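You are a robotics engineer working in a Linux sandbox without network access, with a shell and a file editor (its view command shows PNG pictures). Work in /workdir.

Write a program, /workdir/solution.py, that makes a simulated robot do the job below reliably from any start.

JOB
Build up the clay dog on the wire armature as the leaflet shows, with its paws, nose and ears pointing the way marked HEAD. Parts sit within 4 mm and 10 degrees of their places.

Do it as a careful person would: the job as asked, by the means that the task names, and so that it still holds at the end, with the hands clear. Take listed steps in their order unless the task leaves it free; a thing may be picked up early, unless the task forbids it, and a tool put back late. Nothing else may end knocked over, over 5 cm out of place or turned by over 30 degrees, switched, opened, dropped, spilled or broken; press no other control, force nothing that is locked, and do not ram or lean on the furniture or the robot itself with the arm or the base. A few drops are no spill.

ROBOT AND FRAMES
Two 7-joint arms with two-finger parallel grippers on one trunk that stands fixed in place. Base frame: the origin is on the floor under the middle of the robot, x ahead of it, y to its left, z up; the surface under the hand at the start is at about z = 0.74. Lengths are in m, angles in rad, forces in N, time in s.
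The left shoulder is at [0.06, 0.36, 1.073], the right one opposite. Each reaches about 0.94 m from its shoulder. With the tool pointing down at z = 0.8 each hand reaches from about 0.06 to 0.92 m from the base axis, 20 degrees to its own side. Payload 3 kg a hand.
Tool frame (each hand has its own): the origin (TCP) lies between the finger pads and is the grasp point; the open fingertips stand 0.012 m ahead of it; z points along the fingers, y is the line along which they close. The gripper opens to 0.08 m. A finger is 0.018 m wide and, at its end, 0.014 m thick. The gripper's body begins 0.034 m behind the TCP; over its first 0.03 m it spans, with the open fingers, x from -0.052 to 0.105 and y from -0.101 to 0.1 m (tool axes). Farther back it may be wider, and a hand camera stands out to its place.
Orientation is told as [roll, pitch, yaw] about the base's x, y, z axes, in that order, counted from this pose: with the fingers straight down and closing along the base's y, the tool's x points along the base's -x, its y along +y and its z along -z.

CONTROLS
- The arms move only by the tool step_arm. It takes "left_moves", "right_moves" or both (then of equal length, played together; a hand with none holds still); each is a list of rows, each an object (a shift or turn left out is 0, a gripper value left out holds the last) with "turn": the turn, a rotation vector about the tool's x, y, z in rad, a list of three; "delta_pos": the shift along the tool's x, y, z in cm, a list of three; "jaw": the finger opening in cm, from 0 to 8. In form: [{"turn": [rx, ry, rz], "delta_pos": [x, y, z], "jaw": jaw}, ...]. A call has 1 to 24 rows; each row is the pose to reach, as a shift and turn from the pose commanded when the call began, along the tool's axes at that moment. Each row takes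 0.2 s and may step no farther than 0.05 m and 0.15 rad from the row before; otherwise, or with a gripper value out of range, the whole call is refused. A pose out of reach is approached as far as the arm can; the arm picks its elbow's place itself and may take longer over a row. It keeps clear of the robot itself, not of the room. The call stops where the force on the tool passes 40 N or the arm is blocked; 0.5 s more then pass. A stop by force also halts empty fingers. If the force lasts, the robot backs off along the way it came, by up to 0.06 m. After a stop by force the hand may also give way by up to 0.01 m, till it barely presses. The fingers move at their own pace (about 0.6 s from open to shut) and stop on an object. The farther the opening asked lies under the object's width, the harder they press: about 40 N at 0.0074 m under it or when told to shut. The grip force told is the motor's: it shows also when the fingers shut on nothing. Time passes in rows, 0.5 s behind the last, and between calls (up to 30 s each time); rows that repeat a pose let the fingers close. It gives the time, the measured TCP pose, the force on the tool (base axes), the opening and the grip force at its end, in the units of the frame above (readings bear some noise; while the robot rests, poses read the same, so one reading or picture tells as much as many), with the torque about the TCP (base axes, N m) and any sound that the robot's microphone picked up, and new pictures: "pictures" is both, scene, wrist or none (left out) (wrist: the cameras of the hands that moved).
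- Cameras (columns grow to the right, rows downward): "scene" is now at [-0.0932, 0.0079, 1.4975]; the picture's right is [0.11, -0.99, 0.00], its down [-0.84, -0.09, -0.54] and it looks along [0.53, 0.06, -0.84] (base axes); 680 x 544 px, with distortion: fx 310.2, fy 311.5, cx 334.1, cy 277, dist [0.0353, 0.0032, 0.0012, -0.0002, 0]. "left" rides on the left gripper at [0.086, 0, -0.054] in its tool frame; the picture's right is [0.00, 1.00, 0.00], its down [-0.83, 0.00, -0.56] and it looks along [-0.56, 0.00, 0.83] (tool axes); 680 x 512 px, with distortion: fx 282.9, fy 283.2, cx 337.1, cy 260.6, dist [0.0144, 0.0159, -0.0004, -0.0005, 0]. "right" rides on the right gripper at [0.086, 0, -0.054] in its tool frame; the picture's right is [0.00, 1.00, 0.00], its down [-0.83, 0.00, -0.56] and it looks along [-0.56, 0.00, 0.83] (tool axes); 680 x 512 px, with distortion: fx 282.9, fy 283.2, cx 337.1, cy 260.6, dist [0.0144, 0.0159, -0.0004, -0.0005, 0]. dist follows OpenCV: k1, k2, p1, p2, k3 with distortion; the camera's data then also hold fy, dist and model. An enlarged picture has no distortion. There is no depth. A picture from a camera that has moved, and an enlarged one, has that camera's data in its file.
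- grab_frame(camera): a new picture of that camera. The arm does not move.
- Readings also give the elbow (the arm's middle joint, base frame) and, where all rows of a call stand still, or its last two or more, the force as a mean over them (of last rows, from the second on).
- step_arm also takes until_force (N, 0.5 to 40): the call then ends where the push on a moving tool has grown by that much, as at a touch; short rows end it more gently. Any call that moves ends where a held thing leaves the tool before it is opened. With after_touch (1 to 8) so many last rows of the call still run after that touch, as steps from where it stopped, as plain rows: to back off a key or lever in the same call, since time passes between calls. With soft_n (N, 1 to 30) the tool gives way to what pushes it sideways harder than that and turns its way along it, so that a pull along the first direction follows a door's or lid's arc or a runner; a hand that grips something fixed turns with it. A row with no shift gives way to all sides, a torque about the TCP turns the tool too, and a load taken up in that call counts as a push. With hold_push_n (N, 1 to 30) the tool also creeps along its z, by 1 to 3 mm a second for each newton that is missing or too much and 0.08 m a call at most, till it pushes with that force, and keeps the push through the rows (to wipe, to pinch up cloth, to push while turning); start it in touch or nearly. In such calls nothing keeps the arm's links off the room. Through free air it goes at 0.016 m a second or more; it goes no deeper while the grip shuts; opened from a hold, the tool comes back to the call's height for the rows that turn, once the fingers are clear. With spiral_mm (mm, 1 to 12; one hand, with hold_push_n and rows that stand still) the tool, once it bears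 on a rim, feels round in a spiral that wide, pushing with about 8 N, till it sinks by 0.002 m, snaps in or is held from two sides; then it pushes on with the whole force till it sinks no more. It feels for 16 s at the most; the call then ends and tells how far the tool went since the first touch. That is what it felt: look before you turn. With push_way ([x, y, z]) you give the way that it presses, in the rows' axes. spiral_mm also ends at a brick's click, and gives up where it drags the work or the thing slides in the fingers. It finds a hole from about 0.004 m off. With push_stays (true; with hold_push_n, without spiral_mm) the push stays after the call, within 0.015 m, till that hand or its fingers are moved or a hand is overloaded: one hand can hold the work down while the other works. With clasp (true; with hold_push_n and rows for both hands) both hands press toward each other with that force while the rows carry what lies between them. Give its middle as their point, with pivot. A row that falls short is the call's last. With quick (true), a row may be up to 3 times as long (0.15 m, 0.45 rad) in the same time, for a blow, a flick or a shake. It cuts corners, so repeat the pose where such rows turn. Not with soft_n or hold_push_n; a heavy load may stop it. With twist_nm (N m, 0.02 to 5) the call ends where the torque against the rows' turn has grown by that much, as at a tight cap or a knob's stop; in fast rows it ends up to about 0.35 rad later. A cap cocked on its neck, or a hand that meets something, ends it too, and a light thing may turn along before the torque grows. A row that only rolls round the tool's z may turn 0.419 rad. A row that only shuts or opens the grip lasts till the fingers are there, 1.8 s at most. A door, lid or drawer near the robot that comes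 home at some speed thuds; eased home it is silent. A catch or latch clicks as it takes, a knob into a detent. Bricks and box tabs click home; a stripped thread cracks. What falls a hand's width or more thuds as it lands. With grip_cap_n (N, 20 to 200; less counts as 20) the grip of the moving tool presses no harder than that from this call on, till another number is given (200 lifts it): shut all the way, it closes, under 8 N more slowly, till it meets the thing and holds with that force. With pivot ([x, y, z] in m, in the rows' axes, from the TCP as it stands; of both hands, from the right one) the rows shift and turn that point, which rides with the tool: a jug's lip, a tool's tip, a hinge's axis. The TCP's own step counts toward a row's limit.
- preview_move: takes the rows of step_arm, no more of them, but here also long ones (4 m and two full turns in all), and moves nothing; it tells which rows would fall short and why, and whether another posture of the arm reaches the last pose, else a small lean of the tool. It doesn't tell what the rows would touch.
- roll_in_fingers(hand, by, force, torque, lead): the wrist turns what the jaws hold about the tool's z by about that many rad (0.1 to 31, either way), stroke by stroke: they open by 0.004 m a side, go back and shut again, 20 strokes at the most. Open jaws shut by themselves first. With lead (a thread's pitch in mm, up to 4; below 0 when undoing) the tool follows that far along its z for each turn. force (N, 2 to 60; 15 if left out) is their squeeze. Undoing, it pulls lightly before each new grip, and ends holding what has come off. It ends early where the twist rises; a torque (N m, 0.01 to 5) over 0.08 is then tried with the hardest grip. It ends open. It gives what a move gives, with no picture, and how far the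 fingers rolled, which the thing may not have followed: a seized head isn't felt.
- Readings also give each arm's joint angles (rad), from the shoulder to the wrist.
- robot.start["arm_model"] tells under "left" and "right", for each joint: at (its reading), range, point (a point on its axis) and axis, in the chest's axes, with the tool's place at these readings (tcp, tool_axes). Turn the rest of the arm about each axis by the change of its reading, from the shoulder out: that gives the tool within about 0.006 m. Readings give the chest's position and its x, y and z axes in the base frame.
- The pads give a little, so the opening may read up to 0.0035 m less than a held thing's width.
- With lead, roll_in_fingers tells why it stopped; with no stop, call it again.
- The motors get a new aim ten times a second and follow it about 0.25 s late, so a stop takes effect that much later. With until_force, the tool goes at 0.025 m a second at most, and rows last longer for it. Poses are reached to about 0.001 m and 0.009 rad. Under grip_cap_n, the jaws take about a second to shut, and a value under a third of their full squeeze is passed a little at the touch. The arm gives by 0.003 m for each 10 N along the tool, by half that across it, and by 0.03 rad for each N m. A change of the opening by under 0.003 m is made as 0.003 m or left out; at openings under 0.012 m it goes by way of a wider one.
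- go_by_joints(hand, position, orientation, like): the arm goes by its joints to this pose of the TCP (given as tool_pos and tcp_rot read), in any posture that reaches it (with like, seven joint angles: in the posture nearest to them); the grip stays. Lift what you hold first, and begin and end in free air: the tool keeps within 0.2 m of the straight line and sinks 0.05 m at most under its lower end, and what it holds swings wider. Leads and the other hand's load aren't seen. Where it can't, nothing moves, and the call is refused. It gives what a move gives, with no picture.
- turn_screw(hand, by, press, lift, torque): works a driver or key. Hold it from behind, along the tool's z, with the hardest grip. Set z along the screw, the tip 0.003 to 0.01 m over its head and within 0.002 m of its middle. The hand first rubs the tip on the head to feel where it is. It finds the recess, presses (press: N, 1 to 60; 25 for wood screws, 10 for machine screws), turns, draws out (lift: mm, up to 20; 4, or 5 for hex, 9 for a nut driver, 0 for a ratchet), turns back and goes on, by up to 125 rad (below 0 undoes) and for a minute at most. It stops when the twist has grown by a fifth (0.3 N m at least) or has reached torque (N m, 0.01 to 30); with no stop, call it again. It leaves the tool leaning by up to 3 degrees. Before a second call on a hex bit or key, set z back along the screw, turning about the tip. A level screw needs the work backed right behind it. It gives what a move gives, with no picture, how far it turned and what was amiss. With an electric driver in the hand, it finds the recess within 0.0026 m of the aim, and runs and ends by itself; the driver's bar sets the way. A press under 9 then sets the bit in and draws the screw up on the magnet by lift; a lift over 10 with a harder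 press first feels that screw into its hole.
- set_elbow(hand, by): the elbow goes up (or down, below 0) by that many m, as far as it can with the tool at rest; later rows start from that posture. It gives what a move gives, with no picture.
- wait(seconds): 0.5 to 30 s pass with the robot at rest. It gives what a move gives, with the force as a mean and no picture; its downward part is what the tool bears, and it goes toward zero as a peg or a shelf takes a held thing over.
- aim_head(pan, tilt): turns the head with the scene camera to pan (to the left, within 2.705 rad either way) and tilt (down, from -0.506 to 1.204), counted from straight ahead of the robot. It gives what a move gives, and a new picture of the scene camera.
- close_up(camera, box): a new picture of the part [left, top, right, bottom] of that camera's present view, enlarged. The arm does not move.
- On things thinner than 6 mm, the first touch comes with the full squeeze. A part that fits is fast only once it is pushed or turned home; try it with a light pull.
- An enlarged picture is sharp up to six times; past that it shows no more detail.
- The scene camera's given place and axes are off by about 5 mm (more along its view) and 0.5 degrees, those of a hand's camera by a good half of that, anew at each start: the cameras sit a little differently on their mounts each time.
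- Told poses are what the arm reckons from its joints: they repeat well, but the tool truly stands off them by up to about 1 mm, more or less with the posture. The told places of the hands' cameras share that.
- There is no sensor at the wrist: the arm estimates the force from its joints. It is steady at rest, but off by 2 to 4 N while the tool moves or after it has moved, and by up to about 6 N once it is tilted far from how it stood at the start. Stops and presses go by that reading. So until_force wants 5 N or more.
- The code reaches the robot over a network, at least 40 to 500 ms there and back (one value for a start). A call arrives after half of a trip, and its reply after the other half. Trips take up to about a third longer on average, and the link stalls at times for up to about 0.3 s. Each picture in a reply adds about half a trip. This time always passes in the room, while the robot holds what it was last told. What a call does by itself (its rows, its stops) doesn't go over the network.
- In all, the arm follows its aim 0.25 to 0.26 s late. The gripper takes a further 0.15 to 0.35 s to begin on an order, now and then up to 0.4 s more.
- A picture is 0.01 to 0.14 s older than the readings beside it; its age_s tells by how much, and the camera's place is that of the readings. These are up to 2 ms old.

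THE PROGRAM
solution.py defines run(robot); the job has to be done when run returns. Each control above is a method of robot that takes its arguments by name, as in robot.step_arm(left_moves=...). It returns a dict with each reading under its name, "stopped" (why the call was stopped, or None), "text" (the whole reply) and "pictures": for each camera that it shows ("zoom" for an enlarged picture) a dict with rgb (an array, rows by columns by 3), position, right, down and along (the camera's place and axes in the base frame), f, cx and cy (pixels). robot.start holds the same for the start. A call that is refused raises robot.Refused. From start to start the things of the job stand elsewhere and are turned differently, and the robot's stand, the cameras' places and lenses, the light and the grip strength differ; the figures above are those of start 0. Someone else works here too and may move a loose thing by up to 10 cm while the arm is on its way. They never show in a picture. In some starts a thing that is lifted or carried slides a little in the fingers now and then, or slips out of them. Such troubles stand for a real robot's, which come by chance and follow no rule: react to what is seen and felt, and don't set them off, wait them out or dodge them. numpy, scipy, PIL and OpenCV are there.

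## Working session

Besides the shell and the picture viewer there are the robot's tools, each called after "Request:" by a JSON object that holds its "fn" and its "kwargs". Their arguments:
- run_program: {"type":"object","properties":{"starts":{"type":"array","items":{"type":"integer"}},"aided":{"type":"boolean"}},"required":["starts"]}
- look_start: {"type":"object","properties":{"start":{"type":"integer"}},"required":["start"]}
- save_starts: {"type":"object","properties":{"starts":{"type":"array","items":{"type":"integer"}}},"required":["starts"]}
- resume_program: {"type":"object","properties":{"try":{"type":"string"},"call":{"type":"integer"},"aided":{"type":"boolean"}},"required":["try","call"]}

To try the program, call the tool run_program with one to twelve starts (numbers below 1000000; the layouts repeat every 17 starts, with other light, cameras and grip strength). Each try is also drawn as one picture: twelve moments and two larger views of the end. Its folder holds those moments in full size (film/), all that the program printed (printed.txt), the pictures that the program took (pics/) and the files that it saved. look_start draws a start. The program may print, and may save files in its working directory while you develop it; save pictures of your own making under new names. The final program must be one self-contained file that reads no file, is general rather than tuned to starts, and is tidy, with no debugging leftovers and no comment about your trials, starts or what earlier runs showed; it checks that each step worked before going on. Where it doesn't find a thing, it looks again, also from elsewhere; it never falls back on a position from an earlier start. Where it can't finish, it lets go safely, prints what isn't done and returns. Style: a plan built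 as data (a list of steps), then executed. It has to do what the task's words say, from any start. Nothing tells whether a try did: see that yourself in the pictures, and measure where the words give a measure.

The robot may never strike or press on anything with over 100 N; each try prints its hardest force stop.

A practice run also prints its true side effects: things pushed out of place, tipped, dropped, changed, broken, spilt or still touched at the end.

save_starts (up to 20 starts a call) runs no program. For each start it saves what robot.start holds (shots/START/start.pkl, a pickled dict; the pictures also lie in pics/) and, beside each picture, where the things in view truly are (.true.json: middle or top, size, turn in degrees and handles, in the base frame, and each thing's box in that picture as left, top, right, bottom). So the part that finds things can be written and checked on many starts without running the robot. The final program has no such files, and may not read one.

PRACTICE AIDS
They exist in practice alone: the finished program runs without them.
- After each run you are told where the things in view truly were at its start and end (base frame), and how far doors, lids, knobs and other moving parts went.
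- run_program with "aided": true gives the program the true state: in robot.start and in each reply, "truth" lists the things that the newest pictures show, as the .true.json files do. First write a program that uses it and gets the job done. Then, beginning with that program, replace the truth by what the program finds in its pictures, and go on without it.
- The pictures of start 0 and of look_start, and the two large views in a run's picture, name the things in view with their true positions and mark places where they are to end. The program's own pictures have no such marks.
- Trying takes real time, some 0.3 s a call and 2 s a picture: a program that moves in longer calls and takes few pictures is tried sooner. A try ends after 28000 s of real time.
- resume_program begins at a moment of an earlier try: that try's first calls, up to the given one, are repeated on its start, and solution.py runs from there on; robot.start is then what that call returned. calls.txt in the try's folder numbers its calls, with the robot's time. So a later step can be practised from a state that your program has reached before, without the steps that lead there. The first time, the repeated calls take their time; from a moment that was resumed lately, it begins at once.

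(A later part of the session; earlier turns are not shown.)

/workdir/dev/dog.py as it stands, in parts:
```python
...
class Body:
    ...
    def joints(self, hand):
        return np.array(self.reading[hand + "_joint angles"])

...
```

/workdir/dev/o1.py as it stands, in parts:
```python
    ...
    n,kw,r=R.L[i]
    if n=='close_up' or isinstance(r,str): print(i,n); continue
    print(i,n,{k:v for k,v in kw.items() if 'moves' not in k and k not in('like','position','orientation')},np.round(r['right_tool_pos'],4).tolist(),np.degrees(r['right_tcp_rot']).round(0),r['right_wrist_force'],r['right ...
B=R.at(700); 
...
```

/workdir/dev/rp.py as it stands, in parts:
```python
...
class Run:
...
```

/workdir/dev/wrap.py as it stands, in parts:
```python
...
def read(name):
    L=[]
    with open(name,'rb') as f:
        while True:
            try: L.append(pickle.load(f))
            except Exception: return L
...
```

View /workdir/v/a.png

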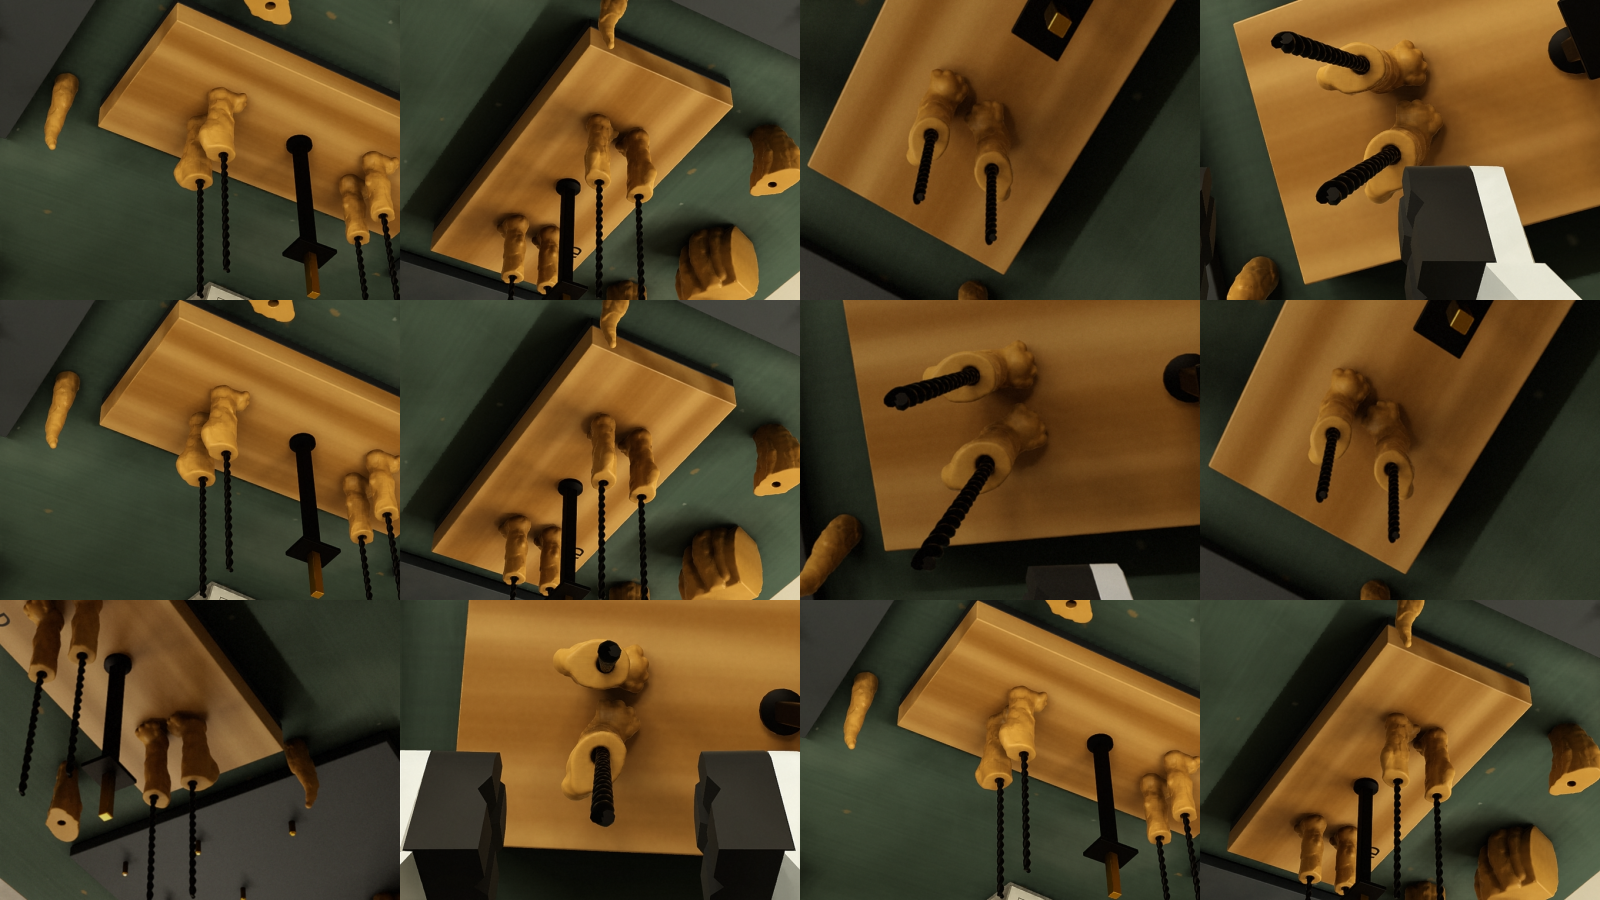

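```bash
cd /workdir/dev; cat > o2.py <<'E'
import glob,re,collections,json
import numpy as np
tot=collections.Counter(); 
for f in sorted(glob.glob('/workdir/runs/*/log.txt')):
    if int(f.split('/')[-2][:3])<15: continue
    L=open(f).read().split('\n'); ev=[]; cur=None
    for l in L:
        w=l.split()
        if len(w)<4: continue
        if w[3]=='move':
            cur=dict(l=l,stops=0,ins=[],gr=[],seat=' seat ' in l,down=[]); ev.append(cur)
        elif cur is None: continue
        elif w[3]=='down': cur['down'].append(l[l.index('['):])
        elif w[3]=='inspect': 
            m=re.search(r'\[(.*)\] (\S+)',l)
            cur['ins'].append((float(m.group(1).split(',')[2]),float(m.group(2))))
        elif w[3]=='grasp': cur['gr'].append((w[4],w[5]))
    for e in ev:
        if not e['seat']: continue
        name=re.search(r'move (.*) seat',e['l']).group(1); tot[name]+=1
        if len(e['down'])>1 or len(e['gr'])>1:
            print(f.split('/')[-2],e['l'].split('move ')[1].split('|')[0],e['l'].split('|')[-1][16:],'downs',len(e['down']),e['ins'],e['gr'])
print(tot)
E
python3 o2.py
```

```text
015_start119 hind paw seat 5.1 l w25  up  0 tilt+45 roll +0 az-180 c0.0 drop0 downs 1 [(6.8, 0.61), (-3.1, 0.63)] [('25.1', '23.8'), ('24.9', '23.8')]
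015_start119 upper foreleg seat 3.8 l w31  p  0 tilt +0 roll +0 az 173 c2.2 drop9 downs 1 [(6.6, 0.75), (4.8, 0.77)] [('31.1', '29.6'), ('21.1', '20.0')]
015_start127 front paw seat 5.7 l w17  p  0 tilt+45 roll +0 az   7 c0.0 drop0 downs 1 [(-7.9, 0.67), (0.8, 0.69)] [('17.4', '16.9'), ('15.8', '15.5')]
015_start130 front paw seat 5.0 r w17  p  0 tilt+45 roll +0 az 165 c0.0 drop0 downs 1 [(5.3, 0.73), (-1.6, 0.75)] [('17.0', '16.3'), ('16.6', '16.3')]
016_start136 ear seat 13.0 r w15  p  0 tilt-45 roll +0 az   7 c0.2 drop1 downs 0 [(-5.3, 0.57), (0.0, 0.58)] [('15.0', '13.6'), ('14.6', '13.6')]
016_start137 ear seat 1.4 r w15  p  0 tilt +0 roll +0 az -35 c0.0 drop0 downs 1 [(11.9, 0.62), (-5.1, 0.59), (7.0, 0.61), (-7.1, 0.6), (4.5, 0.62), (-9.0, 0.61), (1.2, 0.62)] [('14.8', '13.8'), ('14.6', '13.8'), ('14.6', '13.5'), ('14.6', '13.8'), ('14.6', '13.5'), ('14.6', '13.8'), ('14.6', '13.8')]
016_start147 hind paw seat 8.8 r w16  up  0 tilt+30 roll +0 az -75 c3.9 drop13 downs 1 [(4.2, 0.74), (4.3, 0.75), (0.8, 0.74)] [('16.1', '15.2'), ('16.6', '15.8'), ('16.9', '16.2')]
016_start147 ear seat 1.3 l w15  p  0 tilt +0 roll +0 az -36 c0.0 drop0 downs 1 [(3.4, 0.6), (-5.9, 0.58), (6.7, 0.58), (3.6, 0.58)] [('14.8', '14.0'), ('14.6', '13.6'), ('14.6', '13.4'), ('14.6', '13.6')]
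017_start159 ear seat 1.4 r w15  p  0 tilt +0 roll +0 az 141 c0.0 drop0 downs 0 [(7.6, 0.86), (1.6, 0.86)] [('14.8', '13.9'), ('14.6', '13.5')]
017_start159 ear seat 7.3 r w15  p  0 tilt-15 roll +0 az  36 c0.7 drop0 downs 1 [(-7.3, 0.84), (0.7, 0.9)] [('15.3', '14.4'), ('14.9', '14.1')]
017_start160 ear seat 1.7 r w15  p  0 tilt +0 roll +0 az -39 c0.0 drop0 downs 1 [(5.5, 0.87), (-0.9, 0.87)] [('14.8', '14.0'), ('14.6', '13.7')]
017_start162 front paw seat 3.7 l w17  p  0 tilt+45 roll +0 az   8 c0.0 drop0 downs 1 [(-4.1, 0.72), (-0.9, 0.7)] [('17.4', '16.8'), ('15.6', '15.2')]
017_start162 tail seat 1.2 r w11  up  0 tilt +0 roll +0 az  90 c0.0 drop0 downs 1 [(9.1, 0.86), (-0.9, 0.86)] [('11.0', '11.3'), ('11.3', '12.1')]
017_start162 ear seat 3.0 l w16  p  0 tilt +0 roll +0 az-136 c0.0 drop0 downs 1 [(-4.0, 0.86), (-2.6, 0.86)] [('15.6', '14.0'), ('14.6', '13.7')]
017_start163 front paw seat 3.7 l w17  p  0 tilt+45 roll +0 az   7 c0.0 drop0 downs 1 [(-8.7, 0.7), (2.3, 0.67)] [('17.4', '17.2'), ('15.6', '15.5')]
017_start163 front paw seat 5.7 r w17  p  0 tilt+45 roll +0 az 180 c0.7 drop0 downs 1 [(7.3, 0.67), (-0.1, 0.69)] [('17.4', '17.2'), ('16.2', '15.6')]
017_start163 ear seat 1.6 l w15  p  0 tilt+15 roll +0 az -48 c0.0 drop0 downs 1 [(-1.8, 0.83), (-2.5, 0.84)] [('14.6', '13.8'), ('14.6', '13.8')]
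017_start163 ear seat 1.9 l w15  p  0 tilt +0 roll +0 az -40 c0.0 drop0 downs 1 [(-6.3, 0.89), (4.2, 0.86), (2.8, 0.87)] [('14.9', '13.8'), ('14.8', '13.8'), ('14.9', '13.9')]
017_start166 front paw seat 5.2 r w17  p  0 tilt+45 roll +0 az-180 c0.7 drop0 downs 1 [(4.5, 0.73), (4.0, 0.75), (0.6, 0.77)] [('17.4', '17.2'), ('17.4', '17.2'), ('16.9', '15.8')]
017_start166 front paw seat 8.4 r w17  p  0 tilt+45 roll +0 az -15 c4.3 drop8 downs 1 [(-10.1, 0.66), (-10.3, 0.69), (2.3, 0.66)] [('17.0', '16.5'), ('17.9', '16.8'), ('16.8', '15.8')]
017_start166 hind paw seat 4.8 r w25  p  0 tilt+45 roll +0 az   0 c0.0 drop0 downs 1 [(-9.4, 0.69), (-3.5, 0.63)] [('25.0', '24.1'), ('25.4', '25.1')]
017_start166 ear seat 1.5 r w15  p  0 tilt +0 roll +0 az -35 c0.0 drop0 downs 1 [(4.2, 0.88), (1.5, 0.91)] [('14.8', '13.9'), ('14.6', '13.5')]
017_start168 front paw seat 4.4 l w17  p  0 tilt+45 roll +0 az  -0 c0.7 drop3 downs 1 [(7.3, 0.76), (2.4, 0.71)] [('17.5', '17.0'), ('15.6', '15.5')]
017_start169 ear seat 1.3 r w15  p  0 tilt +0 roll +0 az 142 c0.0 drop0 downs 1 [(6.0, 0.86), (-1.6, 0.86)] [('14.8', '13.9'), ('14.6', '13.6')]
018_start171 ear seat 1.6 r w15  p  0 tilt +0 roll +0 az -36 c0.0 drop0 downs 0 [(4.7, 0.88), (0.9, 0.87)] [('14.8', '14.0'), ('14.8', '14.0')]
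018_start171 ear seat 2.1 r w16  p  0 tilt +0 roll +0 az  31 c0.0 drop0 downs 1 [(-14.2, 0.87), (-0.1, 0.87)] [('15.5', '14.3'), ('15.0', '14.0')]
018_start172 upper foreleg seat 8.5 l w23  p  0 tilt-45 roll +0 az-150 c0.0 drop0 downs 1 [(-9.6, 0.78), (-5.1, 0.79), (-4.7, 0.79), (-4.1, 0.79), (-6.2, 0.79), (-5.6, 0.78), (-2.4, 0.78)] [('23.0', '23.2'), ('19.6', '18.6'), ('19.6', '19.0'), ('19.6', '18.9'), ('19.6', '18.9'), ('19.6', '19.0'), ('20.4', '20.0')]
018_start174 ear seat 2.6 l w15  p  0 tilt+15 roll +0 az-151 c0.4 drop1 downs 1 [(-5.3, 0.88), (-0.7, 0.87)] [('15.5', '14.5'), ('14.9', '14.1')]
018_start178 front paw seat 5.2 r w17  p  0 tilt+45 roll +0 az 180 c0.7 drop0 downs 1 [(11.7, 0.76), (-0.0, 0.76)] [('17.4', '17.1'), ('16.2', '15.7')]
018_start178 hind paw seat 6.0 r w25  up  0 tilt+45 roll +0 az 180 c0.0 drop0 downs 1 [(-11.9, 0.71), (-6.3, 0.68), (-1.2, 0.65)] [('25.0', '24.1'), ('17.4', '16.8'), ('17.4', '16.8')]
018_start178 upper foreleg seat 3.4 l w31  p  0 tilt+15 roll +0 az  -0 c1.3 drop5 downs 1 [(5.7, 0.83), (1.0, 0.84)] [('31.4', '29.7'), ('31.4', '30.1')]
018_start181 ear seat 1.3 l w15  p  0 tilt +0 roll +0 az -37 c0.0 drop0 downs 1 [(5.1, 0.86), (1.9, 0.87)] [('14.8', '13.9'), ('14.6', '13.6')]
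018_start182 front paw seat 5.0 r w17  p  0 tilt+45 roll +0 az 173 c0.2 drop1 downs 1 [(13.2, 0.68), (0.3, 0.7)] [('17.3', '16.6'), ('16.0', '15.4')]
018_start182 upper foreleg seat 3.5 l w31  p  0 tilt +0 roll +0 az   0 c1.4 drop6 downs 1 [(-6.6, 0.77), (0.3, 0.78)] [('31.4', '29.8'), ('21.5', '20.6')]
018_start182 ear seat 1.7 r w15  p  0 tilt +0 roll +0 az 122 c0.0 drop0 downs 1 [(3.6, 0.8), (-0.7, 0.82)] [('14.8', '13.4'), ('14.6', '13.6')]
018_start182 ear seat 1.2 r w15  p  0 tilt +0 roll +0 az 144 c0.0 drop0 downs 1 [(10.7, 0.84), (-1.6, 0.85)] [('14.8', '13.8'), ('14.7', '13.6')]
019_start170 ear seat 8.0 l w15  p  0 tilt-45 roll +0 az  36 c0.7 drop3 downs 0 [(-1.3, 0.9), (5.0, 0.88), (-0.6, 0.88)] [('15.1', '13.6'), ('14.8', '13.9'), ('14.8', '13.6')]
026_start221 upper foreleg seat 3.9 l w31  p  0 tilt+15 roll +0 az-180 c1.3 drop5 downs 1 [(5.1, 0.74), (-2.8, 0.78)] [('31.4', '29.8'), ('31.4', '29.8')]
026_start222 upper foreleg seat 3.8 l w31  p  0 tilt +0 roll +0 az   7 c1.4 drop6 downs 1 [(4.1, 0.82), (0.0, 0.81)] [('31.4', '30.0'), ('31.4', '30.2')]
026_start223 ear seat 1.5 r w15  p  0 tilt +0 roll +0 az 145 c0.0 drop0 downs 0 [(11.9, 0.88), (-2.8, 0.86)] [('14.8', '13.9'), ('14.9', '13.9')]
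026_start224 front paw seat 3.8 l w17  p  0 tilt+45 roll +0 az   7 c0.0 drop0 downs 1 [(-5.0, 0.7), (-3.1, 0.69)] [('17.4', '17.0'), ('17.4', '17.0')]
026_start224 hind paw seat 5.4 l w25  up  0 tilt+45 roll +0 az 180 c0.0 drop0 downs 1 [(-8.6, 0.78), (-1.6, 0.74)] [('25.0', '24.1'), ('25.0', '23.8')]
026_start226 ear seat 2.5 r w16  p  0 tilt +0 roll +0 az-140 c0.0 drop0 downs 0 [(-6.4, 0.85), (2.3, 0.84)] [('15.6', '14.6'), ('14.8', '13.9')]
026_start228 hind paw seat 9.4 r w25  p  0 tilt+60 roll +0 az   7 c0.0 drop0 downs 1 [(-5.0, 0.65), (1.3, 0.64)] [('24.7', '23.8'), ('25.1', '24.1')]
026_start228 ear seat 1.7 r w15  p  0 tilt +0 roll +0 az -39 c0.0 drop0 downs 0 [(7.7, 0.87), (1.3, 0.87)] [('14.8', '13.6'), ('14.6', '13.6')]
026_start230 front paw seat 3.7 l w17  p  0 tilt+45 roll +0 az   7 c0.0 drop0 downs 1 [(-11.3, 0.6), (4.4, 0.61), (5.3, 0.55), (-3.6, 0.59)] [('17.4', '17.0'), ('15.6', '15.7'), ('15.6', '15.4'), ('15.6', '15.4')]
026_start230 hind paw seat 7.7 r w25  up  0 tilt+30 roll-15 az -15 c0.0 drop0 downs 4 [(42.6, 0.56), (20.4, 0.61), (47.2, 0.53), (48.3, 0.49)] [('25.4', '24.8'), ('17.8', '16.6'), ('23.9', '17.3'), ('18.3', '15.5')]
026_start230 ear seat 1.9 r w15  p  0 tilt +0 roll +0 az 150 c0.0 drop0 downs 0 [(5.7, 0.81), (2.2, 0.81)] [('14.9', '14.1'), ('14.9', '13.8')]
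026_start232 front paw seat 4.8 l w16  p  0 tilt+45 roll +0 az  45 c1.5 drop6 downs 2 [(4.5, 0.71), (0.2, 0.7)] [('15.7', '15.1'), ('15.8', '15.5')]
026_start236 front paw seat 4.3 l w17  p  0 tilt+45 roll +0 az   0 c0.8 drop1 downs 1 [(5.1, 0.63), (-9.1, 0.66), (4.5, 0.67), (-0.4, 0.64)] [('17.4', '17.0'), ('17.4', '17.0'), ('15.6', '15.5'), ('17.4', '17.0')]
026_start236 ear seat 1.4 l w15  p  0 tilt+15 roll +0 az -45 c0.0 drop0 downs 0 [(-4.6, 0.85), (4.1, 0.86), (-0.7, 0.87)] [('14.6', '13.7'), ('14.6', '13.3'), ('14.6', '13.7')]
026_start236 ear seat 1.3 l w15  p  0 tilt +0 roll +0 az -37 c0.0 drop0 downs 0 [(-6.4, 0.88), (-0.9, 0.89)] [('14.9', '13.7'), ('14.9', '14.1')]
Counter({'front paw': 91, 'hind paw': 91, 'upper foreleg': 85, 'thigh': 85, 'ear': 70, 'back strip': 53, 'rump': 44, 'ribcage': 43, 'breast': 42, 'neck': 38, 'tail': 35, 'head': 34})
```

```bash
cd /workdir; grep -v "^ *hover\|^ *peck\|^ *down" runs/026_start232/log.txt | awk '/ATTEMPT thigh/{f=1} /ATTEMPT rump/{f=0} f' | grep -v "hover\|peck\|down\|ATTEMPT" | cut -c1-200; for n in 226 224 228; do echo == $n; grep -B4 -A2 "PRINT Trying" runs/026_start$n/log.txt | grep -v "ATTEMPT\|^--" | cut -c1-200; done
```

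```text
730 1507s c156 move thigh stage 10.7 r w52 | (0.640 -0.334) up 88 tilt+39 roll +8 az  12 c0.7 drop0 | (0.564 -0.256) up 88 tilt+39 roll +8 az  12 c0.0 drop0
738 1533s c156 grasp 51.9 51.0 [-0.1, -0.0, -0.0, 0.2, 0.1, -0.3]
741 1536s c156 glance thigh [1.7, 0.2, -0.3, 0.2, 0.0, -0.7] 0.63
744 1543s c156   STOP step_arm stopped in row 3 (right hand): the force on the tool changed by as much as was asked; the commanded pose now l 
780 1609s c159 move thigh stage 10.9 r w38 | (0.564 -0.256) up 86 tilt-28 roll+10 az 105 c0.0 drop0 | (0.565 -0.287) up  0 tilt+60 roll+15 az  81 c0.0 drop0
787 1627s c159 grasp 38.0 32.2 [0.2, 0.4, 0.1, -1.1, -0.3, -6.0]
789 1631s c159 PRINT Trying again, as the fingers missed the thigh.
822 1690s c163 move thigh stage 15.0 r w38 | (0.560 -0.257) up 86 tilt-28 roll +9 az 110 c0.0 drop0 | (0.630 -0.451) up  0 tilt+60 roll+15 az  87 c0.0 drop0
829 1709s c163 grasp 38.0 32.2 [0.1, 0.4, -0.1, -1.1, -0.1, -5.6]
831 1712s c163 PRINT Trying again, as the fingers missed the thigh.
864 1772s c166 move thigh stage 19.1 r w38 | (0.554 -0.258) up 86 tilt-28 roll +9 az 115 c0.0 drop0 | (0.630 -0.451) up  0 tilt+60 roll+15 az  92 c0.0 drop0
871 1789s c167 grasp 38.0 30.5 [0.5, 0.6, 0.1, -1.1, -0.1, -6.9]
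873 1794s c167 PRINT Trying again, as the fingers missed the thigh.
906 1851s c185 move thigh stage 3.1 r w52 | (0.548 -0.260) up 86 tilt+11 roll -6 az  32 c0.0 drop0 | (0.591 -0.481) up 86 tilt+11 roll -6 az  32 c0.0 drop0
913 1886s c185 grasp 52.2 51.8 [0.6, -0.2, -0.2, -0.3, -0.1, -0.3]
917 1893s c185 glance thigh [0.1, -1.1, -2.5, 0.6, 0.4, -0.2] 0.91
927 1913s c186 measure thigh [-0.0, -0.1, 1.9, -0.8, -0.1, -0.0] 0.81
968 1994s c189 move thigh stage 11.6 r w38 | (0.590 -0.481) up 86 tilt-28 roll +9 az 122 c0.0 drop0 | (0.600 -0.510) up  0 tilt+60 roll+15 az  99 c0.0 drop0
975 2016s c189 grasp 38.0 31.0 [0.5, 0.3, 0.1, -0.7, 0.1, -6.5]
977 2019s c189 PRINT Trying again, as the fingers missed the thigh.
1010 2080s c193 move thigh stage 8.2 r w38 | (0.579 -0.484) up 79 tilt+49 roll +1 az -52 c0.0 drop0 | (0.659 -0.492) up  0 tilt-30 roll-15 az -64 c0.0 drop0
1017 2100s c193 grasp 38.2 38.0 [-0.1, 0.1, 0.1, -0.3, -0.7, 0.2]
1020 2103s c193 glance thigh [-2.8, -6.2, 1.1, 5.2, -2.3, -1.9] 0.97
1026 2115s c194 PRINT Trying again, as the thigh sits badly in the fingers.
1058 2174s c197 move thigh stage 16.4 r w38 | (0.577 -0.481) up 86 tilt-28 roll +9 az 140 c0.0 drop0 | (0.660 -0.494) up  0 tilt+60 roll+15 az 117 c0.4 drop2
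1065 2197s c197 grasp 38.0 30.7 [0.3, 0.5, 0.5, -0.9, -0.1, -6.9]
1067 2200s c197 PRINT Trying again, as the fingers missed the thigh.
1100 2263s c201 move thigh stage 12.1 r w38 | (0.572 -0.486) up 86 tilt+43 roll -9 az -28 c0.0 drop0 | (0.729 -0.478) up  0 tilt-45 roll-15 az -50 c0.1 drop0
1107 2282s c201 grasp 38.4 37.0 [-0.2, -0.2, -0.0, 0.2, -0.2, 0.0]
1110 2285s c201 glance thigh [-0.3, -1.2, -4.9, 0.9, 0.1, -0.7] 0.97
1116 2298s c201 PRINT Trying again, as the thigh sits badly in the fingers.
1148 2362s c204 move thigh stage 16.2 r w38 | (0.570 -0.486) up 86 tilt+43 roll -9 az -27 c0.0 drop0 | (0.729 -0.478) up  0 tilt-45 roll-15 az -49 c0.1 drop0
1155 2381s c204 grasp 38.4 31.8 [0.1, -0.2, -0.0, 2.3, -0.8, -5.7]
1157 2384s c204 PRINT Trying again, as the fingers missed the thigh.
1190 2449s c209 move thigh stage 16.9 r w38 | (0.564 -0.493) up 79 tilt+49 roll +1 az -29 c0.0 drop0 | (0.732 -0.476) up  0 tilt-30 roll-15 az -41 c0.0 drop0
1197 2468s c209 grasp 38.2 38.8 [-0.1, 0.0, 0.2, -0.1, 0.1, -0.3]
1200 2471s c209 glance thigh [-1.3, -1.8, -0.4, 1.8, -0.5, 0.1] 0.98
1203 2479s c209   STOP step_arm stopped in row 3 (right hand): the force on the tool changed by as much as was asked; the commanded pose now l 
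1239 2549s c213 move thigh seat 3.4 r w24 | (0.541 0.020) up  0 tilt+15 roll +0 az 167 c0.0 drop0 | (0.664 -0.019) up  0 tilt+15 roll +0 az  75 c1.0 drop4
1246 2568s c213 grasp 24.2 23.5 [-0.2, 0.2, -0.1, 0.3, 0.0, 0.2]
1250 2574s c213 glance thigh [-1.7, -0.2, -0.1, -1.1, -0.4, 0.7] 0.9
1260 2594s c214 measure thigh [0.4, 0.4, 0.5, 1.3, -0.8, -0.8] 0.86
1289 2651s c214 inspect thigh [0.1, -0.1, -0.5, -0.4, 0.7, 0.5] 0.78
1305 2682s c216 move thigh seat 5.2 r w41 | (0.730 -0.476) up  0 tilt+15 roll -0 az -19 c0.0 drop0 | (0.635 -0.019) up  0 tilt+15 roll +0 az-180 c0.0 drop0
1312 2704s c216 grasp 40.6 39.4 [0.1, 0.0, -0.4, 0.3, -0.3, -0.4]
1316 2710s c216 glance thigh [-0.2, 0.2, -1.0, -0.5, 0.6, -0.6] 0.95
1326 2730s c217 measure thigh [-0.3, 0.2, 0.7, 0.4, 0.1, -0.3] 0.83
1355 2784s c217 inspect thigh [0.1, -0.1, 0.7, 0.2, -0.4, 0.5] 0.71
== 226
272 447s c76 move front paw stage 0.9 l w16 | (0.693 0.175) up  0 tilt -0 roll +0 az -28 c0.0 drop0 | (0.509 -0.174) up  0 tilt +0 roll +0 az -28 c0.0 drop0
279 468s c76 grasp 16.2 16.0 [-0.5, 0.2, -0.0, -0.8, -0.0, -0.2]
283 473s c76 glance front paw [-0.3, -0.3, -3.5, -1.2, 0.6, -0.5] 0.87
293 491s c76 measure front paw [0.0, 0.1, 4.7, 0.8, -1.2, 0.4] 0.95
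307 524s c76 PRINT Trying again, as the left hand did not get there: out of reach.
323 549s c114 move front paw stage 1.2 l w16 | (0.695 0.174) up  0 tilt -0 roll -0 az   6 c0.0 drop0 | (0.560 -0.211) up  0 tilt +0 roll +0 az 141 c0.0 drop0
835 1517s c206 inspect upper foreleg [-0.3, 0.0, 0.7, 0.4, -0.4, 0.2] 0.79
867 1565s c216 move thigh stage 14.1 r w27 | (0.761 -0.146) up180 tilt-30 roll-15 az   4 c0.0 drop0 | (0.701 -0.035) up180 tilt-30 roll-15 az   4 c0.0 drop0
875 1589s c216 grasp 26.8 18.4 [-0.4, -0.5, 0.3, -0.9, -0.5, -1.6]
877 1592s c216 PRINT Trying again, as the fingers missed the thigh.
910 1640s c253 move thigh stage 5.8 r w25 | (0.771 -0.149) up180 tilt-15 roll -0 az  15 c0.0 drop0 | (0.561 -0.448) up180 tilt-15 roll -0 az-165 c0.0 drop0
936 1717s c253   STOP step_arm stopped in row 3 (right hand): the force on the tool changed by as much as was asked; the commanded pose now l 
936 1717s c253  peck -0.5 [-0.9, 0.9, 2.4]
972 1773s c258 move thigh stage 9.1 l w40 | (0.416 -0.203) up 83 tilt+53 roll -4 az-175 c0.0 drop0 | (0.460 -0.210) up  0 tilt-30 roll -0 az-178 c0.0 drop0
976 1788s c258 PRINT Trying again, as the left hand did not get there: out of reach.
1009 1843s c285 move thigh stage 4.8 r w39 | (0.416 -0.203) up 83 tilt+25 roll +9 az -11 c0.0 drop0 | (0.415 -0.425) up 83 tilt+25 roll +9 az  34 c0.0 drop0
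1123 2067s c294 move thigh stage 15.8 r w40 | (0.415 -0.426) up 82 tilt-22 roll +3 az  50 c0.0 drop0 | (0.467 -0.421) up  0 tilt+60 roll +0 az  47 c0.7 drop3
1130 2084s c294 grasp 40.3 39.1 [-0.0, 0.0, -0.0, 0.1, 0.0, -0.6]
1133 2087s c294 glance thigh [-5.9, 1.0, -2.7, -1.9, -4.6, 2.3] 0.74
1135 2091s c294   STOP step_arm stopped in row 8 (right hand): the force on the tool changed by as much as was asked; the commanded pose now l 
1139 2097s c294 PRINT Trying again, as the thigh sits badly in the fingers.
1172 2151s c299 move thigh stage 14.7 r w39 | (0.415 -0.426) up 82 tilt-19 roll +8 az  34 c0.0 drop0 | (0.557 -0.351) up  0 tilt+60 roll-15 az  40 c0.0 drop0
== 224
351 586s c76  down 3 [0.2, -0.2, 0.1, -0.0, -0.1, -0.4]
374 620s c77 inspect front paw [-0.1, -0.1, 2.0, 0.2, 0.3, 0.1] 0.75
406 666s c86 move hind paw seat 6.2 l w25 | (0.363 -0.314) up  0 tilt+45 roll +0 az 159 c0.0 drop0 | (0.535 -0.118) up  0 tilt+45 roll +0 az 180 c0.0 drop0
409 680s c86 PRINT Trying again, as the left hand did not get there: out of reach.
442 729s c102 move hind paw seat 7.2 l w16 | (0.437 -0.175) up  0 tilt+30 roll -0 az 158 c0.0 drop0 | (0.535 -0.118) up  0 tilt+30 roll +0 az -90 c2.6 drop2
487 809s c103   STOP step_arm stopped in row 4 (left hand): the force on the tool changed by as much as was asked; the commanded pose now li 
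487 809s c103  peck -2.1 [-0.9, 0.1, -2.7]
499 829s c103 measure hind paw [2.3, -6.2, -0.7, 4.7, 2.0, 0.2] 0.93
526 872s c104 inspect hind paw [0.2, -0.0, 46.2, 1.2, 1.1, -0.9] -0.24
526 872s c104 PRINT Trying again, as the hind paw sits badly in the fingers.
558 924s c129 move hind paw stage 2.0 l w16 | (0.444 -0.176) up  0 tilt -0 roll -0 az 149 c0.0 drop0 | (0.394 0.085) up  0 tilt +0 roll +0 az -31 c0.0 drop0
== 228
220 420s c76 glance front paw [2.8, 5.7, 2.5, -3.6, 2.8, -1.1] 0.72
230 440s c76 measure front paw [-0.3, -0.8, 0.5, 1.0, -2.3, -0.6] 0.92
234 456s c76   STOP step_arm stopped in row 16 (left hand): the force on the tool changed by as much as was asked; the commanded pose now l 
257 498s c76 inspect front paw [0.0, -0.0, 12.7, 0.0, -0.1, -2.2] 0.01
257 498s c76 PRINT Trying again, as the front paw sits badly in the fingers.
289 557s c87 move front paw seat 6.2 l w17 | (0.542 0.130) up  0 tilt+45 roll +0 az -63 c0.0 drop0 | (0.465 0.155) up  0 tilt+45 roll +0 az  22 c2.6 drop11
851 1820s c282 move upper foreleg stage 15.9 r w23 | (0.576 -0.399) up 86 tilt-25 roll+17 az  92 c2.2 drop0 | (0.574 -0.424) up  3 tilt+57 roll +1 az  77 c0.0 drop0
858 1839s c282 grasp 23.3 22.0 [-0.1, 0.5, -0.2, -0.6, -0.4, -0.4]
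861 1841s c282 glance upper foreleg [-1.2, 0.4, 12.4, 0.3, -0.5, -0.3] 0.93
863 1846s c282   STOP step_arm stopped in row 8 (right hand): the force on the tool changed by as much as was asked; the commanded pose now l 
867 1854s c282 PRINT Trying again, as the upper foreleg sits badly in the fingers.
899 1914s c286 move upper foreleg stage 19.9 r w23 | (0.577 -0.398) up 86 tilt-25 roll+17 az  94 c2.2 drop0 | (0.579 -0.424) up  3 tilt+57 roll +1 az  79 c0.0 drop0
906 1934s c286 grasp 23.3 21.3 [0.3, 0.1, 0.3, -0.5, 0.2, -1.9]
909 1936s c286 glance upper foreleg [-1.2, 0.0, 10.9, 0.7, -0.0, -0.5] 0.93
911 1941s c286   STOP step_arm stopped in row 8 (right hand): the force on the tool changed by as much as was asked; the commanded pose now l 
915 1949s c286 PRINT Trying again, as the upper foreleg sits badly in the fingers.
947 2010s c289 move upper foreleg stage 20.7 r w28 | (0.577 -0.398) up 86 tilt+56 roll -1 az -83 c0.0 drop0 | (0.579 -0.424) up  3 tilt-27 roll -0 az -85 c0.0 drop0
954 2032s c290 grasp 27.8 25.2 [0.1, -0.4, 0.0, -0.2, 0.4, -0.7]
956 2035s c290 PRINT Trying again, as the fingers missed the upper foreleg.
989 2098s c294 move upper foreleg stage 21.4 r w30 | (0.576 -0.398) up 86 tilt-26 roll +3 az 114 c0.0 drop0 | (0.519 -0.434) up  3 tilt+56 roll+15 az  98 c0.0 drop0
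1614 3348s c332  down 0 [0.0, -0.0, -0.0, -0.1, 0.7, -0.9]
1637 3389s c333 inspect tail [0.0, 0.0, 0.6, 0.5, -0.7, -0.3] 0.84
1653 3417s c336 move neck seat 2.3 l w33 | (0.358 0.437) up  0 tilt+30 roll -0 az -38 c0.0 drop0 | (0.450 0.164) up  0 tilt+30 roll +0 az  90 c0.0 drop0
1656 3429s c336 PRINT Trying again, as the neck is no longer where it was.
1673 3460s c339 move neck seat 2.4 l w33 | (0.382 0.392) up  0 tilt+15 roll -0 az -55 c0.0 drop0 | (0.450 0.164) up  0 tilt+15 roll +0 az  83 c0.0 drop0
```

```bash
cd /workdir/dev; export OMP_NUM_THREADS=1 OPENBLAS_NUM_THREADS=1; cat > o3.py <<'E'
from rp import *
for run,h,rng in (('226','left',range(294,303)),('226','left',range(973,977)),('224','left',range(407,410))):
    R=Run(run); print('==',run)
    for i in rng:
        n,kw,r=R.L[i]
        if n=='close_up' or isinstance(r,str): print(i,n); continue
        print(i,n,kw.get('hand',''),len(kw.get(h+'_moves',[])),np.round(r[h+'_tool_pos'],4).tolist(),np.degrees(r[h+'_tcp_rot']).round(0),r[h+'_wrist_force'],np.round(r[h+'_joint angles'],2).tolist(),r['stopped'])
        if n=='step_arm': print('     ',r['text'][:330].replace('\n',' | '))
E
python3 o3.py
```

```text
== 226
294 go_by_joints right 0 [0.4996, 0.2699, 1.1697] [  -0.    0. -177.] [-0.3, -0.5, -0.9] [0.18, -0.35, 0.02, 2.19, 0.0, 1.3, -2.89] None
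295 go_by_joints left 0 [0.4725, -0.1288, 1.1899] [  0.  -0. -29.] [-0.3, 2.0, 0.8] [0.73, 0.26, 0.17, 1.43, -0.05, 1.46, 0.38] None
296 step_arm  11 [0.5089, -0.1717, 0.8077] [  1.   0. -29.] [0.6, -1.2, 2.1] [0.76, 0.8, 0.13, 1.57, -0.15, 0.78, 0.45] None
      time_s: 502.5 | left_tool_pos: [0.5089, -0.1717, 0.8077] | left_tcp_rot: [0.011, 0.005, -0.505] | left_wrist_force: [0.6, -1.2, 2.1] | left_wrist_torque: [0.26, 0.11, -0.03] | left_grip_width: 0.016 | left_grip_force: 23.3 | left_joint angles: [0.759, 0.803, 0.131, 1.574, -0.147, 0.782, 0.452] | left_elbow: [0.2592, 0.156, 1.2342] | right_tool_po
297 step_arm  1 [0.5104, -0.1734, 0.8089] [  0.   0. -29.] [0.5, -1.9, 1.5] [0.75, 0.8, 0.14, 1.57, -0.14, 0.78, 0.44] None
      time_s: 503.4 | left_tool_pos: [0.5104, -0.1734, 0.8089] | left_tcp_rot: [0.004, 0.002, -0.513] | left_wrist_force: [0.5, -1.9, 1.5] | left_wrist_torque: [0.31, 0.07, -0.05] | left_grip_width: 0.016 | left_grip_force: 23.2 | left_joint angles: [0.754, 0.805, 0.136, 1.571, -0.143, 0.778, 0.44] | left_elbow: [0.26, 0.157, 1.2329] | right_tool_pos: 
298 step_arm  2 [0.5095, -0.1739, 0.7997] [  0.  -0. -29.] [-5.2, 3.8, 18.5] [0.76, 0.82, 0.13, 1.57, -0.15, 0.76, 0.45] None
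      time_s: 504.4 | left_tool_pos: [0.5095, -0.1739, 0.7997] | left_tcp_rot: [0.007, -0.002, -0.503] | left_wrist_force: [-5.2, 3.8, 18.5] | left_wrist_torque: [0.39, -0.2, 0.05] | left_grip_width: 0.016 | left_grip_force: 23.0 | left_joint angles: [0.761, 0.824, 0.129, 1.566, -0.147, 0.764, 0.454] | left_elbow: [0.261, 0.154, 1.228] | right_tool_pos
299 step_arm  1 [0.5089, -0.1745, 0.7947] [  0.   0. -29.] [-10.4, 4.8, 20.3] [0.76, 0.83, 0.13, 1.56, -0.14, 0.76, 0.44] None
      time_s: 505.3 | left_tool_pos: [0.5089, -0.1745, 0.7947] | left_tcp_rot: [0.0, 0.002, -0.513] | left_wrist_force: [-10.4, 4.8, 20.3] | left_wrist_torque: [0.17, -0.19, 0.02] | left_grip_width: 0.0163 | left_grip_force: 23.5 | left_joint angles: [0.757, 0.834, 0.134, 1.562, -0.145, 0.757, 0.442] | left_elbow: [0.2621, 0.153, 1.2251] | right_tool_p
300 step_arm  11 [0.4742, -0.1298, 1.1801] [  0.   0. -29.] [-1.4, -1.3, 0.2] [0.7, 0.27, 0.2, 1.43, -0.05, 1.45, 0.39] None
      time_s: 508.1 | left_tool_pos: [0.4742, -0.1298, 1.1801] | left_tcp_rot: [0.002, 0.007, -0.511] | left_wrist_force: [-1.4, -1.3, 0.2] | left_wrist_torque: [0.2, -0.17, 0.04] | left_grip_width: 0.0163 | left_grip_force: 23.9 | left_joint angles: [0.703, 0.272, 0.199, 1.433, -0.052, 1.449, 0.389] | left_elbow: [0.1741, 0.242, 1.3562] | right_tool_p
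301 go_by_joints left 0 [0.6744, 0.1799, 1.1898] [  0.   0. -28.] [0.5, 0.5, 2.2] [0.29, 0.26, -0.01, 1.42, 0.0, 1.46, -0.2] None
302 step_arm  10 [0.6945, 0.1756, 0.8368] [  0.   0. -28.] [-0.1, 0.9, 1.2] [0.24, 0.65, 0.04, 1.77, -0.04, 0.73, -0.18] None
      time_s: 513.9 | left_tool_pos: [0.6945, 0.1756, 0.8368] | left_tcp_rot: [0.002, 0.0, -0.492] | left_wrist_force: [-0.1, 0.9, 1.2] | left_wrist_torque: [-0.12, -0.09, 0.02] | left_grip_width: 0.0163 | left_grip_force: 23.9 | left_joint angles: [0.244, 0.646, 0.044, 1.77, -0.04, 0.726, -0.183] | left_elbow: [0.3079, 0.295, 1.276] | right_tool_pos: 
== 226
973 go_by_joints right 0 [0.3596, 0.5899, 1.1904] [0. 0. 0.] [-1.4, 0.8, 0.4] [-0.49, -0.58, -0.13, 2.32, -0.07, 1.4, -0.58] None
974 go_by_joints left 0 [0.3676, -0.2115, 1.1903] [ -7.  52. 180.] [-0.3, 0.9, 3.3] [1.12, 0.18, 0.2, 1.7, -1.0, 1.31, -1.46] None
975 step_arm  9 [0.3667, -0.2112, 1.0032] [  -6.   52. -180.] [-0.4, 1.3, 0.9] [1.16, 0.36, 0.13, 1.89, -1.15, 1.1, -1.13] None
      time_s: 1787.7 | left_tool_pos: [0.3667, -0.2112, 1.0032] | left_tcp_rot: [-0.107, 0.914, -3.14] | left_wrist_force: [-0.4, 1.3, 0.9] | left_wrist_torque: [-0.21, -0.1, -0.27] | left_grip_width: 0.052 | left_grip_force: 0.0 | left_joint angles: [1.157, 0.36, 0.129, 1.892, -1.147, 1.098, -1.134] | left_elbow: [0.1259, 0.1839, 1.34] | left hand out
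976 step_arm  4 [0.3667, -0.211, 1.0034] [  -6.   52. -180.] [-0.5, 1.3, 1.0] [1.16, 0.36, 0.13, 1.89, -1.15, 1.1, -1.13] None
      time_s: 1788.5 | left_tool_pos: [0.3667, -0.211, 1.0034] | left_tcp_rot: [-0.106, 0.913, -3.14] | left_wrist_force: [-0.5, 1.3, 1.0] | left_wrist_torque: [-0.22, -0.12, -0.28] | left_grip_width: 0.052 | left_grip_force: 0.1 | left_joint angles: [1.157, 0.36, 0.129, 1.892, -1.147, 1.098, -1.134] | left_elbow: [0.1259, 0.1839, 1.34] | left hand out
== 224
407 go_by_joints left 0 [0.357, -0.3102, 1.1906] [  0.  45. 159.] [-4.6, 1.0, -2.8] [1.16, 0.29, 0.11, 1.58, -0.81, 0.89, -1.86] None
408 step_arm  9 [0.3601, -0.3162, 0.9296] [  0.  45. 159.] [-3.1, 0.7, -0.7] [1.23, 0.6, -0.03, 1.71, -1.19, 0.58, -1.35] None
      time_s: 679.2 | left_tool_pos: [0.3601, -0.3162, 0.9296] | left_tcp_rot: [0.004, 0.787, 2.77] | left_wrist_force: [-3.1, 0.7, -0.7] | left_wrist_torque: [0.23, -0.34, 0.05] | left_grip_width: 0.0371 | left_grip_force: 0.1 | left_joint angles: [1.23, 0.599, -0.03, 1.712, -1.187, 0.583, -1.349] | left_elbow: [0.1441, 0.1289, 1.2872] | left hand out
409 step_arm  1 [0.3604, -0.3159, 0.9287] [  0.  45. 159.] [-3.3, 0.5, -1.0] [1.23, 0.6, -0.03, 1.71, -1.19, 0.58, -1.35] None
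      time_s: 680.0 | left_tool_pos: [0.3604, -0.3159, 0.9287] | left_tcp_rot: [0.003, 0.785, 2.77] | left_wrist_force: [-3.3, 0.5, -1.0] | left_wrist_torque: [0.1, -0.38, 0.09] | left_grip_width: 0.0371 | left_grip_force: 0.1 | left_joint angles: [1.23, 0.6, -0.03, 1.712, -1.187, 0.583, -1.349] | left_elbow: [0.1451, 0.1281, 1.2869] | left hand out of
```

```bash
cd /workdir/dev; export OMP_NUM_THREADS=1 OPENBLAS_NUM_THREADS=1; cat > o4.py <<'E'
import wrap,glob,numpy as np,collections
allq=[]
for d in sorted(glob.glob('/workdir/runs/0[12]*_start*')):
    try: L=wrap.read(d+'/rec.pkl')
    except Exception: continue
    for i,(n,kw,r) in enumerate(L):
        if n=='step_arm' and not isinstance(r,str):
            h='left' if 'left_moves' in kw else 'right'; q=np.array(r[h+'_joint angles'])
            if 'hand out of' in r['text']:
                t=r['text']; k=t.index('hand out of'); print(d[-12:],i,h,q.round(2).tolist(),np.round(r[h+'_tool_pos'],2).tolist(),t[k:k+150].split('\n')[0])
            elif r[h+'_tool_pos'][2]<1.05: allq.append(q*([1,1,1,1,1,1,1] if h=='left' else [-1,1,-1,1,-1,1,-1]))
q=np.array(allq); print(len(q),np.percentile(q[:,0],[90,99,99.9,100]))
print(np.unique(q[q[:,0]>1.08][:,:4].round(1),axis=0))
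E
python3 o4.py | cut -c1-250 | tail -70
```

```text
 [ 1.1  0.6  0.1  1.9]
 [ 1.1  0.6  0.2  1.9]
 [ 1.1  0.7  0.   1.8]
 [ 1.1  0.7  0.1  1.9]
 [ 1.1  0.7  0.2  1.9]
 [ 1.1  0.8 -0.8  2.1]
 [ 1.1  0.8  0.   1.8]
 [ 1.1  0.8  0.1  1.6]
 [ 1.1  0.8  0.1  1.7]
 [ 1.1  0.8  0.1  1.8]
 [ 1.1  0.9 -0.2  1.3]
 [ 1.1  0.9 -0.1  1.3]
 [ 1.1  0.9 -0.   1.4]
 [ 1.1  0.9  0.1  1.2]
 [ 1.1  0.9  0.1  1.3]
 [ 1.1  1.  -0.2  1.3]
 [ 1.1  1.  -0.1  1.3]
 [ 1.1  1.  -0.1  1.4]
 [ 1.1  1.  -0.   1.3]
 [ 1.1  1.  -0.   1.4]
 [ 1.1  1.   0.1  1.1]
 [ 1.1  1.   0.1  1.2]
 [ 1.1  1.1 -0.2  1.2]
 [ 1.1  1.1 -0.1  1.3]
 [ 1.1  1.1 -0.1  1.4]
 [ 1.1  1.1 -0.   1.3]
 [ 1.1  1.1  0.1  1.2]
 [ 1.1  1.2  0.1  1. ]
 [ 1.1  1.3  0.   0.8]
 [ 1.1  1.3  0.   0.9]
 [ 1.1  1.3  0.1  0.9]
 [ 1.1  1.3  0.1  1. ]
 [ 1.1  1.4  0.1  0.9]
 [ 1.2 -1.  -2.   2.8]
 [ 1.2  0.4 -0.8  2.5]
 [ 1.2  0.7  0.1  1.7]
 [ 1.2  0.8 -0.8  2.1]
 [ 1.2  0.8 -0.3  1.5]
 [ 1.2  0.8 -0.2  1.4]
 [ 1.2  0.8  0.1  1.6]
 [ 1.2  0.8  0.1  1.7]
 [ 1.2  0.9 -0.8  2. ]
 [ 1.2  0.9  0.1  1.6]
 [ 1.2  1.  -0.3  1.3]
 [ 1.2  1.  -0.2  1.3]
 [ 1.2  1.   0.   1.2]
 [ 1.2  1.   0.1  1.3]
 [ 1.2  1.1 -0.3  1.3]
 [ 1.2  1.1  0.   1.1]
 [ 1.2  1.1  0.   1.2]
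 [ 1.2  1.2  0.   1. ]
 [ 1.2  1.2 -0.   1.1]
 [ 1.2  1.2  0.1  1. ]
 [ 1.2  1.3  0.   1. ]
 [ 1.3  0.7 -0.1  1.7]
 [ 1.3  0.7 -0.   1.7]
 [ 1.3  0.8 -0.1  1.6]
 [ 1.3  0.8 -0.   1.6]
 [ 1.3  0.9 -0.1  1.6]
 [ 1.3  1.  -0.3  1.4]
 [ 1.3  1.1 -0.3  1.3]
 [ 1.3  1.1 -0.2  1. ]
 [ 1.3  1.3 -0.3  0.9]
 [ 1.3  1.3 -0.2  0.8]
 [ 1.3  1.3 -0.2  0.9]
 [ 1.3  1.4 -0.3  0.8]
 [ 1.3  1.4 -0.2  0.8]
 [ 1.4  0.6 -0.9  2.6]
 [ 1.5  0.5 -1.1  2.6]
 [ 1.5  0.5 -1.   2.6]]
```

```bash
cd /workdir/dev; export OMP_NUM_THREADS=1 OPENBLAS_NUM_THREADS=1; python3 o4.py | grep "hand out" | cut -c1-260 | tail -30
```

```text
014_start108 390 left [1.15, -0.62, -0.77, 3.03, -1.22, 1.36, -0.5] [0.32, 0.36, 0.91] hand out of reach, approached as far as the arm can: row 10 (row 10: the arm would meet the robot's body; short by 0.022 m and 0.0 rad)
014_start108 409 right [1.31, 0.41, -0.0, 1.7, -1.4, 0.66, -1.33] [0.31, 0.35, 1.08] hand out of reach, approached as far as the arm can: row 4 (row 4: the arm would meet the other arm; short by 0.016 m and 0.0 rad)
014_start108 1275 right [0.94, 0.81, 0.66, 1.12, -1.17, 1.14, 1.36] [0.34, 0.41, 1.09] hand out of reach, approached as far as the arm can: row 5 (row 5: the arm would meet the other arm; short by 0.024 m and 0.0 rad)
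014_start108 1295 right [1.33, 0.54, 0.0, 1.4, -1.07, 0.86, -1.62] [0.33, 0.39, 1.13] hand out of reach, approached as far as the arm can: row 3 (row 3: the arm would meet the other arm; short by 0.005 m and 0.0 rad)
015_start124 748 left [1.12, 0.37, 0.17, 1.88, -1.16, 1.12, -1.14] [0.37, -0.21, 1.0] hand out of reach, approached as far as the arm can: row 6 (row 6: the arm would meet the other arm; short by 0.024 m and 0.0 rad)
015_start124 749 left [1.12, 0.37, 0.17, 1.88, -1.16, 1.12, -1.14] [0.37, -0.21, 1.01] hand out of reach, approached as far as the arm can: row 1 (row 1: the arm would meet the other arm; short by 0.036 m and 0.0 rad)
017_start156 372 left [1.23, 0.58, -0.03, 1.71, -1.16, 0.59, -1.38] [0.36, -0.32, 0.94] hand out of reach, approached as far as the arm can: row 8 (row 8: the arm would meet the other arm; short by 0.019 m and 0.0 rad)
017_start156 373 left [1.23, 0.58, -0.03, 1.71, -1.16, 0.59, -1.38] [0.36, -0.32, 0.94] hand out of reach, approached as far as the arm can: row 1 (row 1: the arm would meet the other arm; short by 0.027 m and 0.0 rad)
018_start171 1087 left [1.1, 0.28, 0.22, 2.01, -0.9, 1.34, -0.65] [0.33, -0.12, 0.98] hand out of reach, approached as far as the arm can: row 7 (row 7: the arm would meet the other arm; short by 0.039 m and 0.0 rad)
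018_start171 1088 left [1.1, 0.28, 0.22, 2.01, -0.9, 1.34, -0.65] [0.33, -0.12, 0.98] hand out of reach, approached as far as the arm can: row 1 (row 1: the arm would meet the other arm; short by 0.039 m and 0.0 rad)
018_start173 358 left [1.22, 0.58, -0.02, 1.71, -1.17, 0.58, -1.37] [0.36, -0.32, 0.94] hand out of reach, approached as far as the arm can: row 8 (row 8: the arm would meet the other arm; short by 0.013 m and 0.0 rad)
018_start173 359 left [1.22, 0.58, -0.02, 1.71, -1.17, 0.58, -1.37] [0.36, -0.32, 0.94] hand out of reach, approached as far as the arm can: row 1 (row 1: the arm would meet the other arm; short by 0.024 m and 0.0 rad)
022_start141 713 left [1.16, 0.36, 0.13, 1.88, -1.12, 1.12, -1.17] [0.37, -0.21, 1.01] hand out of reach, approached as far as the arm can: row 6 (row 6: the arm would meet the other arm; short by 0.026 m and 0.0 rad)
022_start141 714 left [1.16, 0.36, 0.13, 1.87, -1.12, 1.12, -1.17] [0.37, -0.21, 1.01] hand out of reach, approached as far as the arm can: row 1 (row 1: the arm would meet the other arm; short by 0.036 m and 0.0 rad)
022_start173 840 left [1.11, 0.43, 0.15, 1.95, -1.31, 1.17, -0.86] [0.39, -0.18, 0.95] hand out of reach, approached as far as the arm can: row 5 (row 5: the arm would meet the other arm; short by 0.038 m and 0.0 rad)
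022_start173 841 left [1.11, 0.43, 0.15, 1.95, -1.31, 1.17, -0.85] [0.39, -0.18, 0.95] hand out of reach, approached as far as the arm can: row 1 (row 1: the arm would meet the other arm; short by 0.036 m and 0.0 rad)
022_start175 701 left [1.13, 0.36, 0.17, 1.88, -1.14, 1.14, -1.16] [0.36, -0.21, 1.01] hand out of reach, approached as far as the arm can: row 6 (row 6: the arm would meet the other arm; short by 0.031 m and 0.0 rad)
022_start175 702 left [1.13, 0.36, 0.17, 1.88, -1.14, 1.14, -1.17] [0.36, -0.21, 1.01] hand out of reach, approached as far as the arm can: row 1 (row 1: the arm would meet the other arm; short by 0.038 m and 0.0 rad)
026_start224 408 left [1.23, 0.6, -0.03, 1.71, -1.19, 0.58, -1.35] [0.36, -0.32, 0.93] hand out of reach, approached as far as the arm can: row 8 (row 8: the arm would meet the other arm; short by 0.004 m and 0.0 rad)
026_start224 409 left [1.23, 0.6, -0.03, 1.71, -1.19, 0.58, -1.35] [0.36, -0.32, 0.93] hand out of reach, approached as far as the arm can: row 1 (row 1: the arm would meet the other arm; short by 0.037 m and 0.0 rad)
026_start226 975 left [1.16, 0.36, 0.13, 1.89, -1.15, 1.1, -1.13] [0.37, -0.21, 1.0] hand out of reach, approached as far as the arm can: row 6 (row 6: the arm would meet the other arm; short by 0.022 m and 0.0 rad)
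026_start226 976 left [1.16, 0.36, 0.13, 1.89, -1.15, 1.1, -1.13] [0.37, -0.21, 1.0] hand out of reach, approached as far as the arm can: row 1 (row 1: the arm would meet the other arm; short by 0.035 m and 0.0 rad)
```

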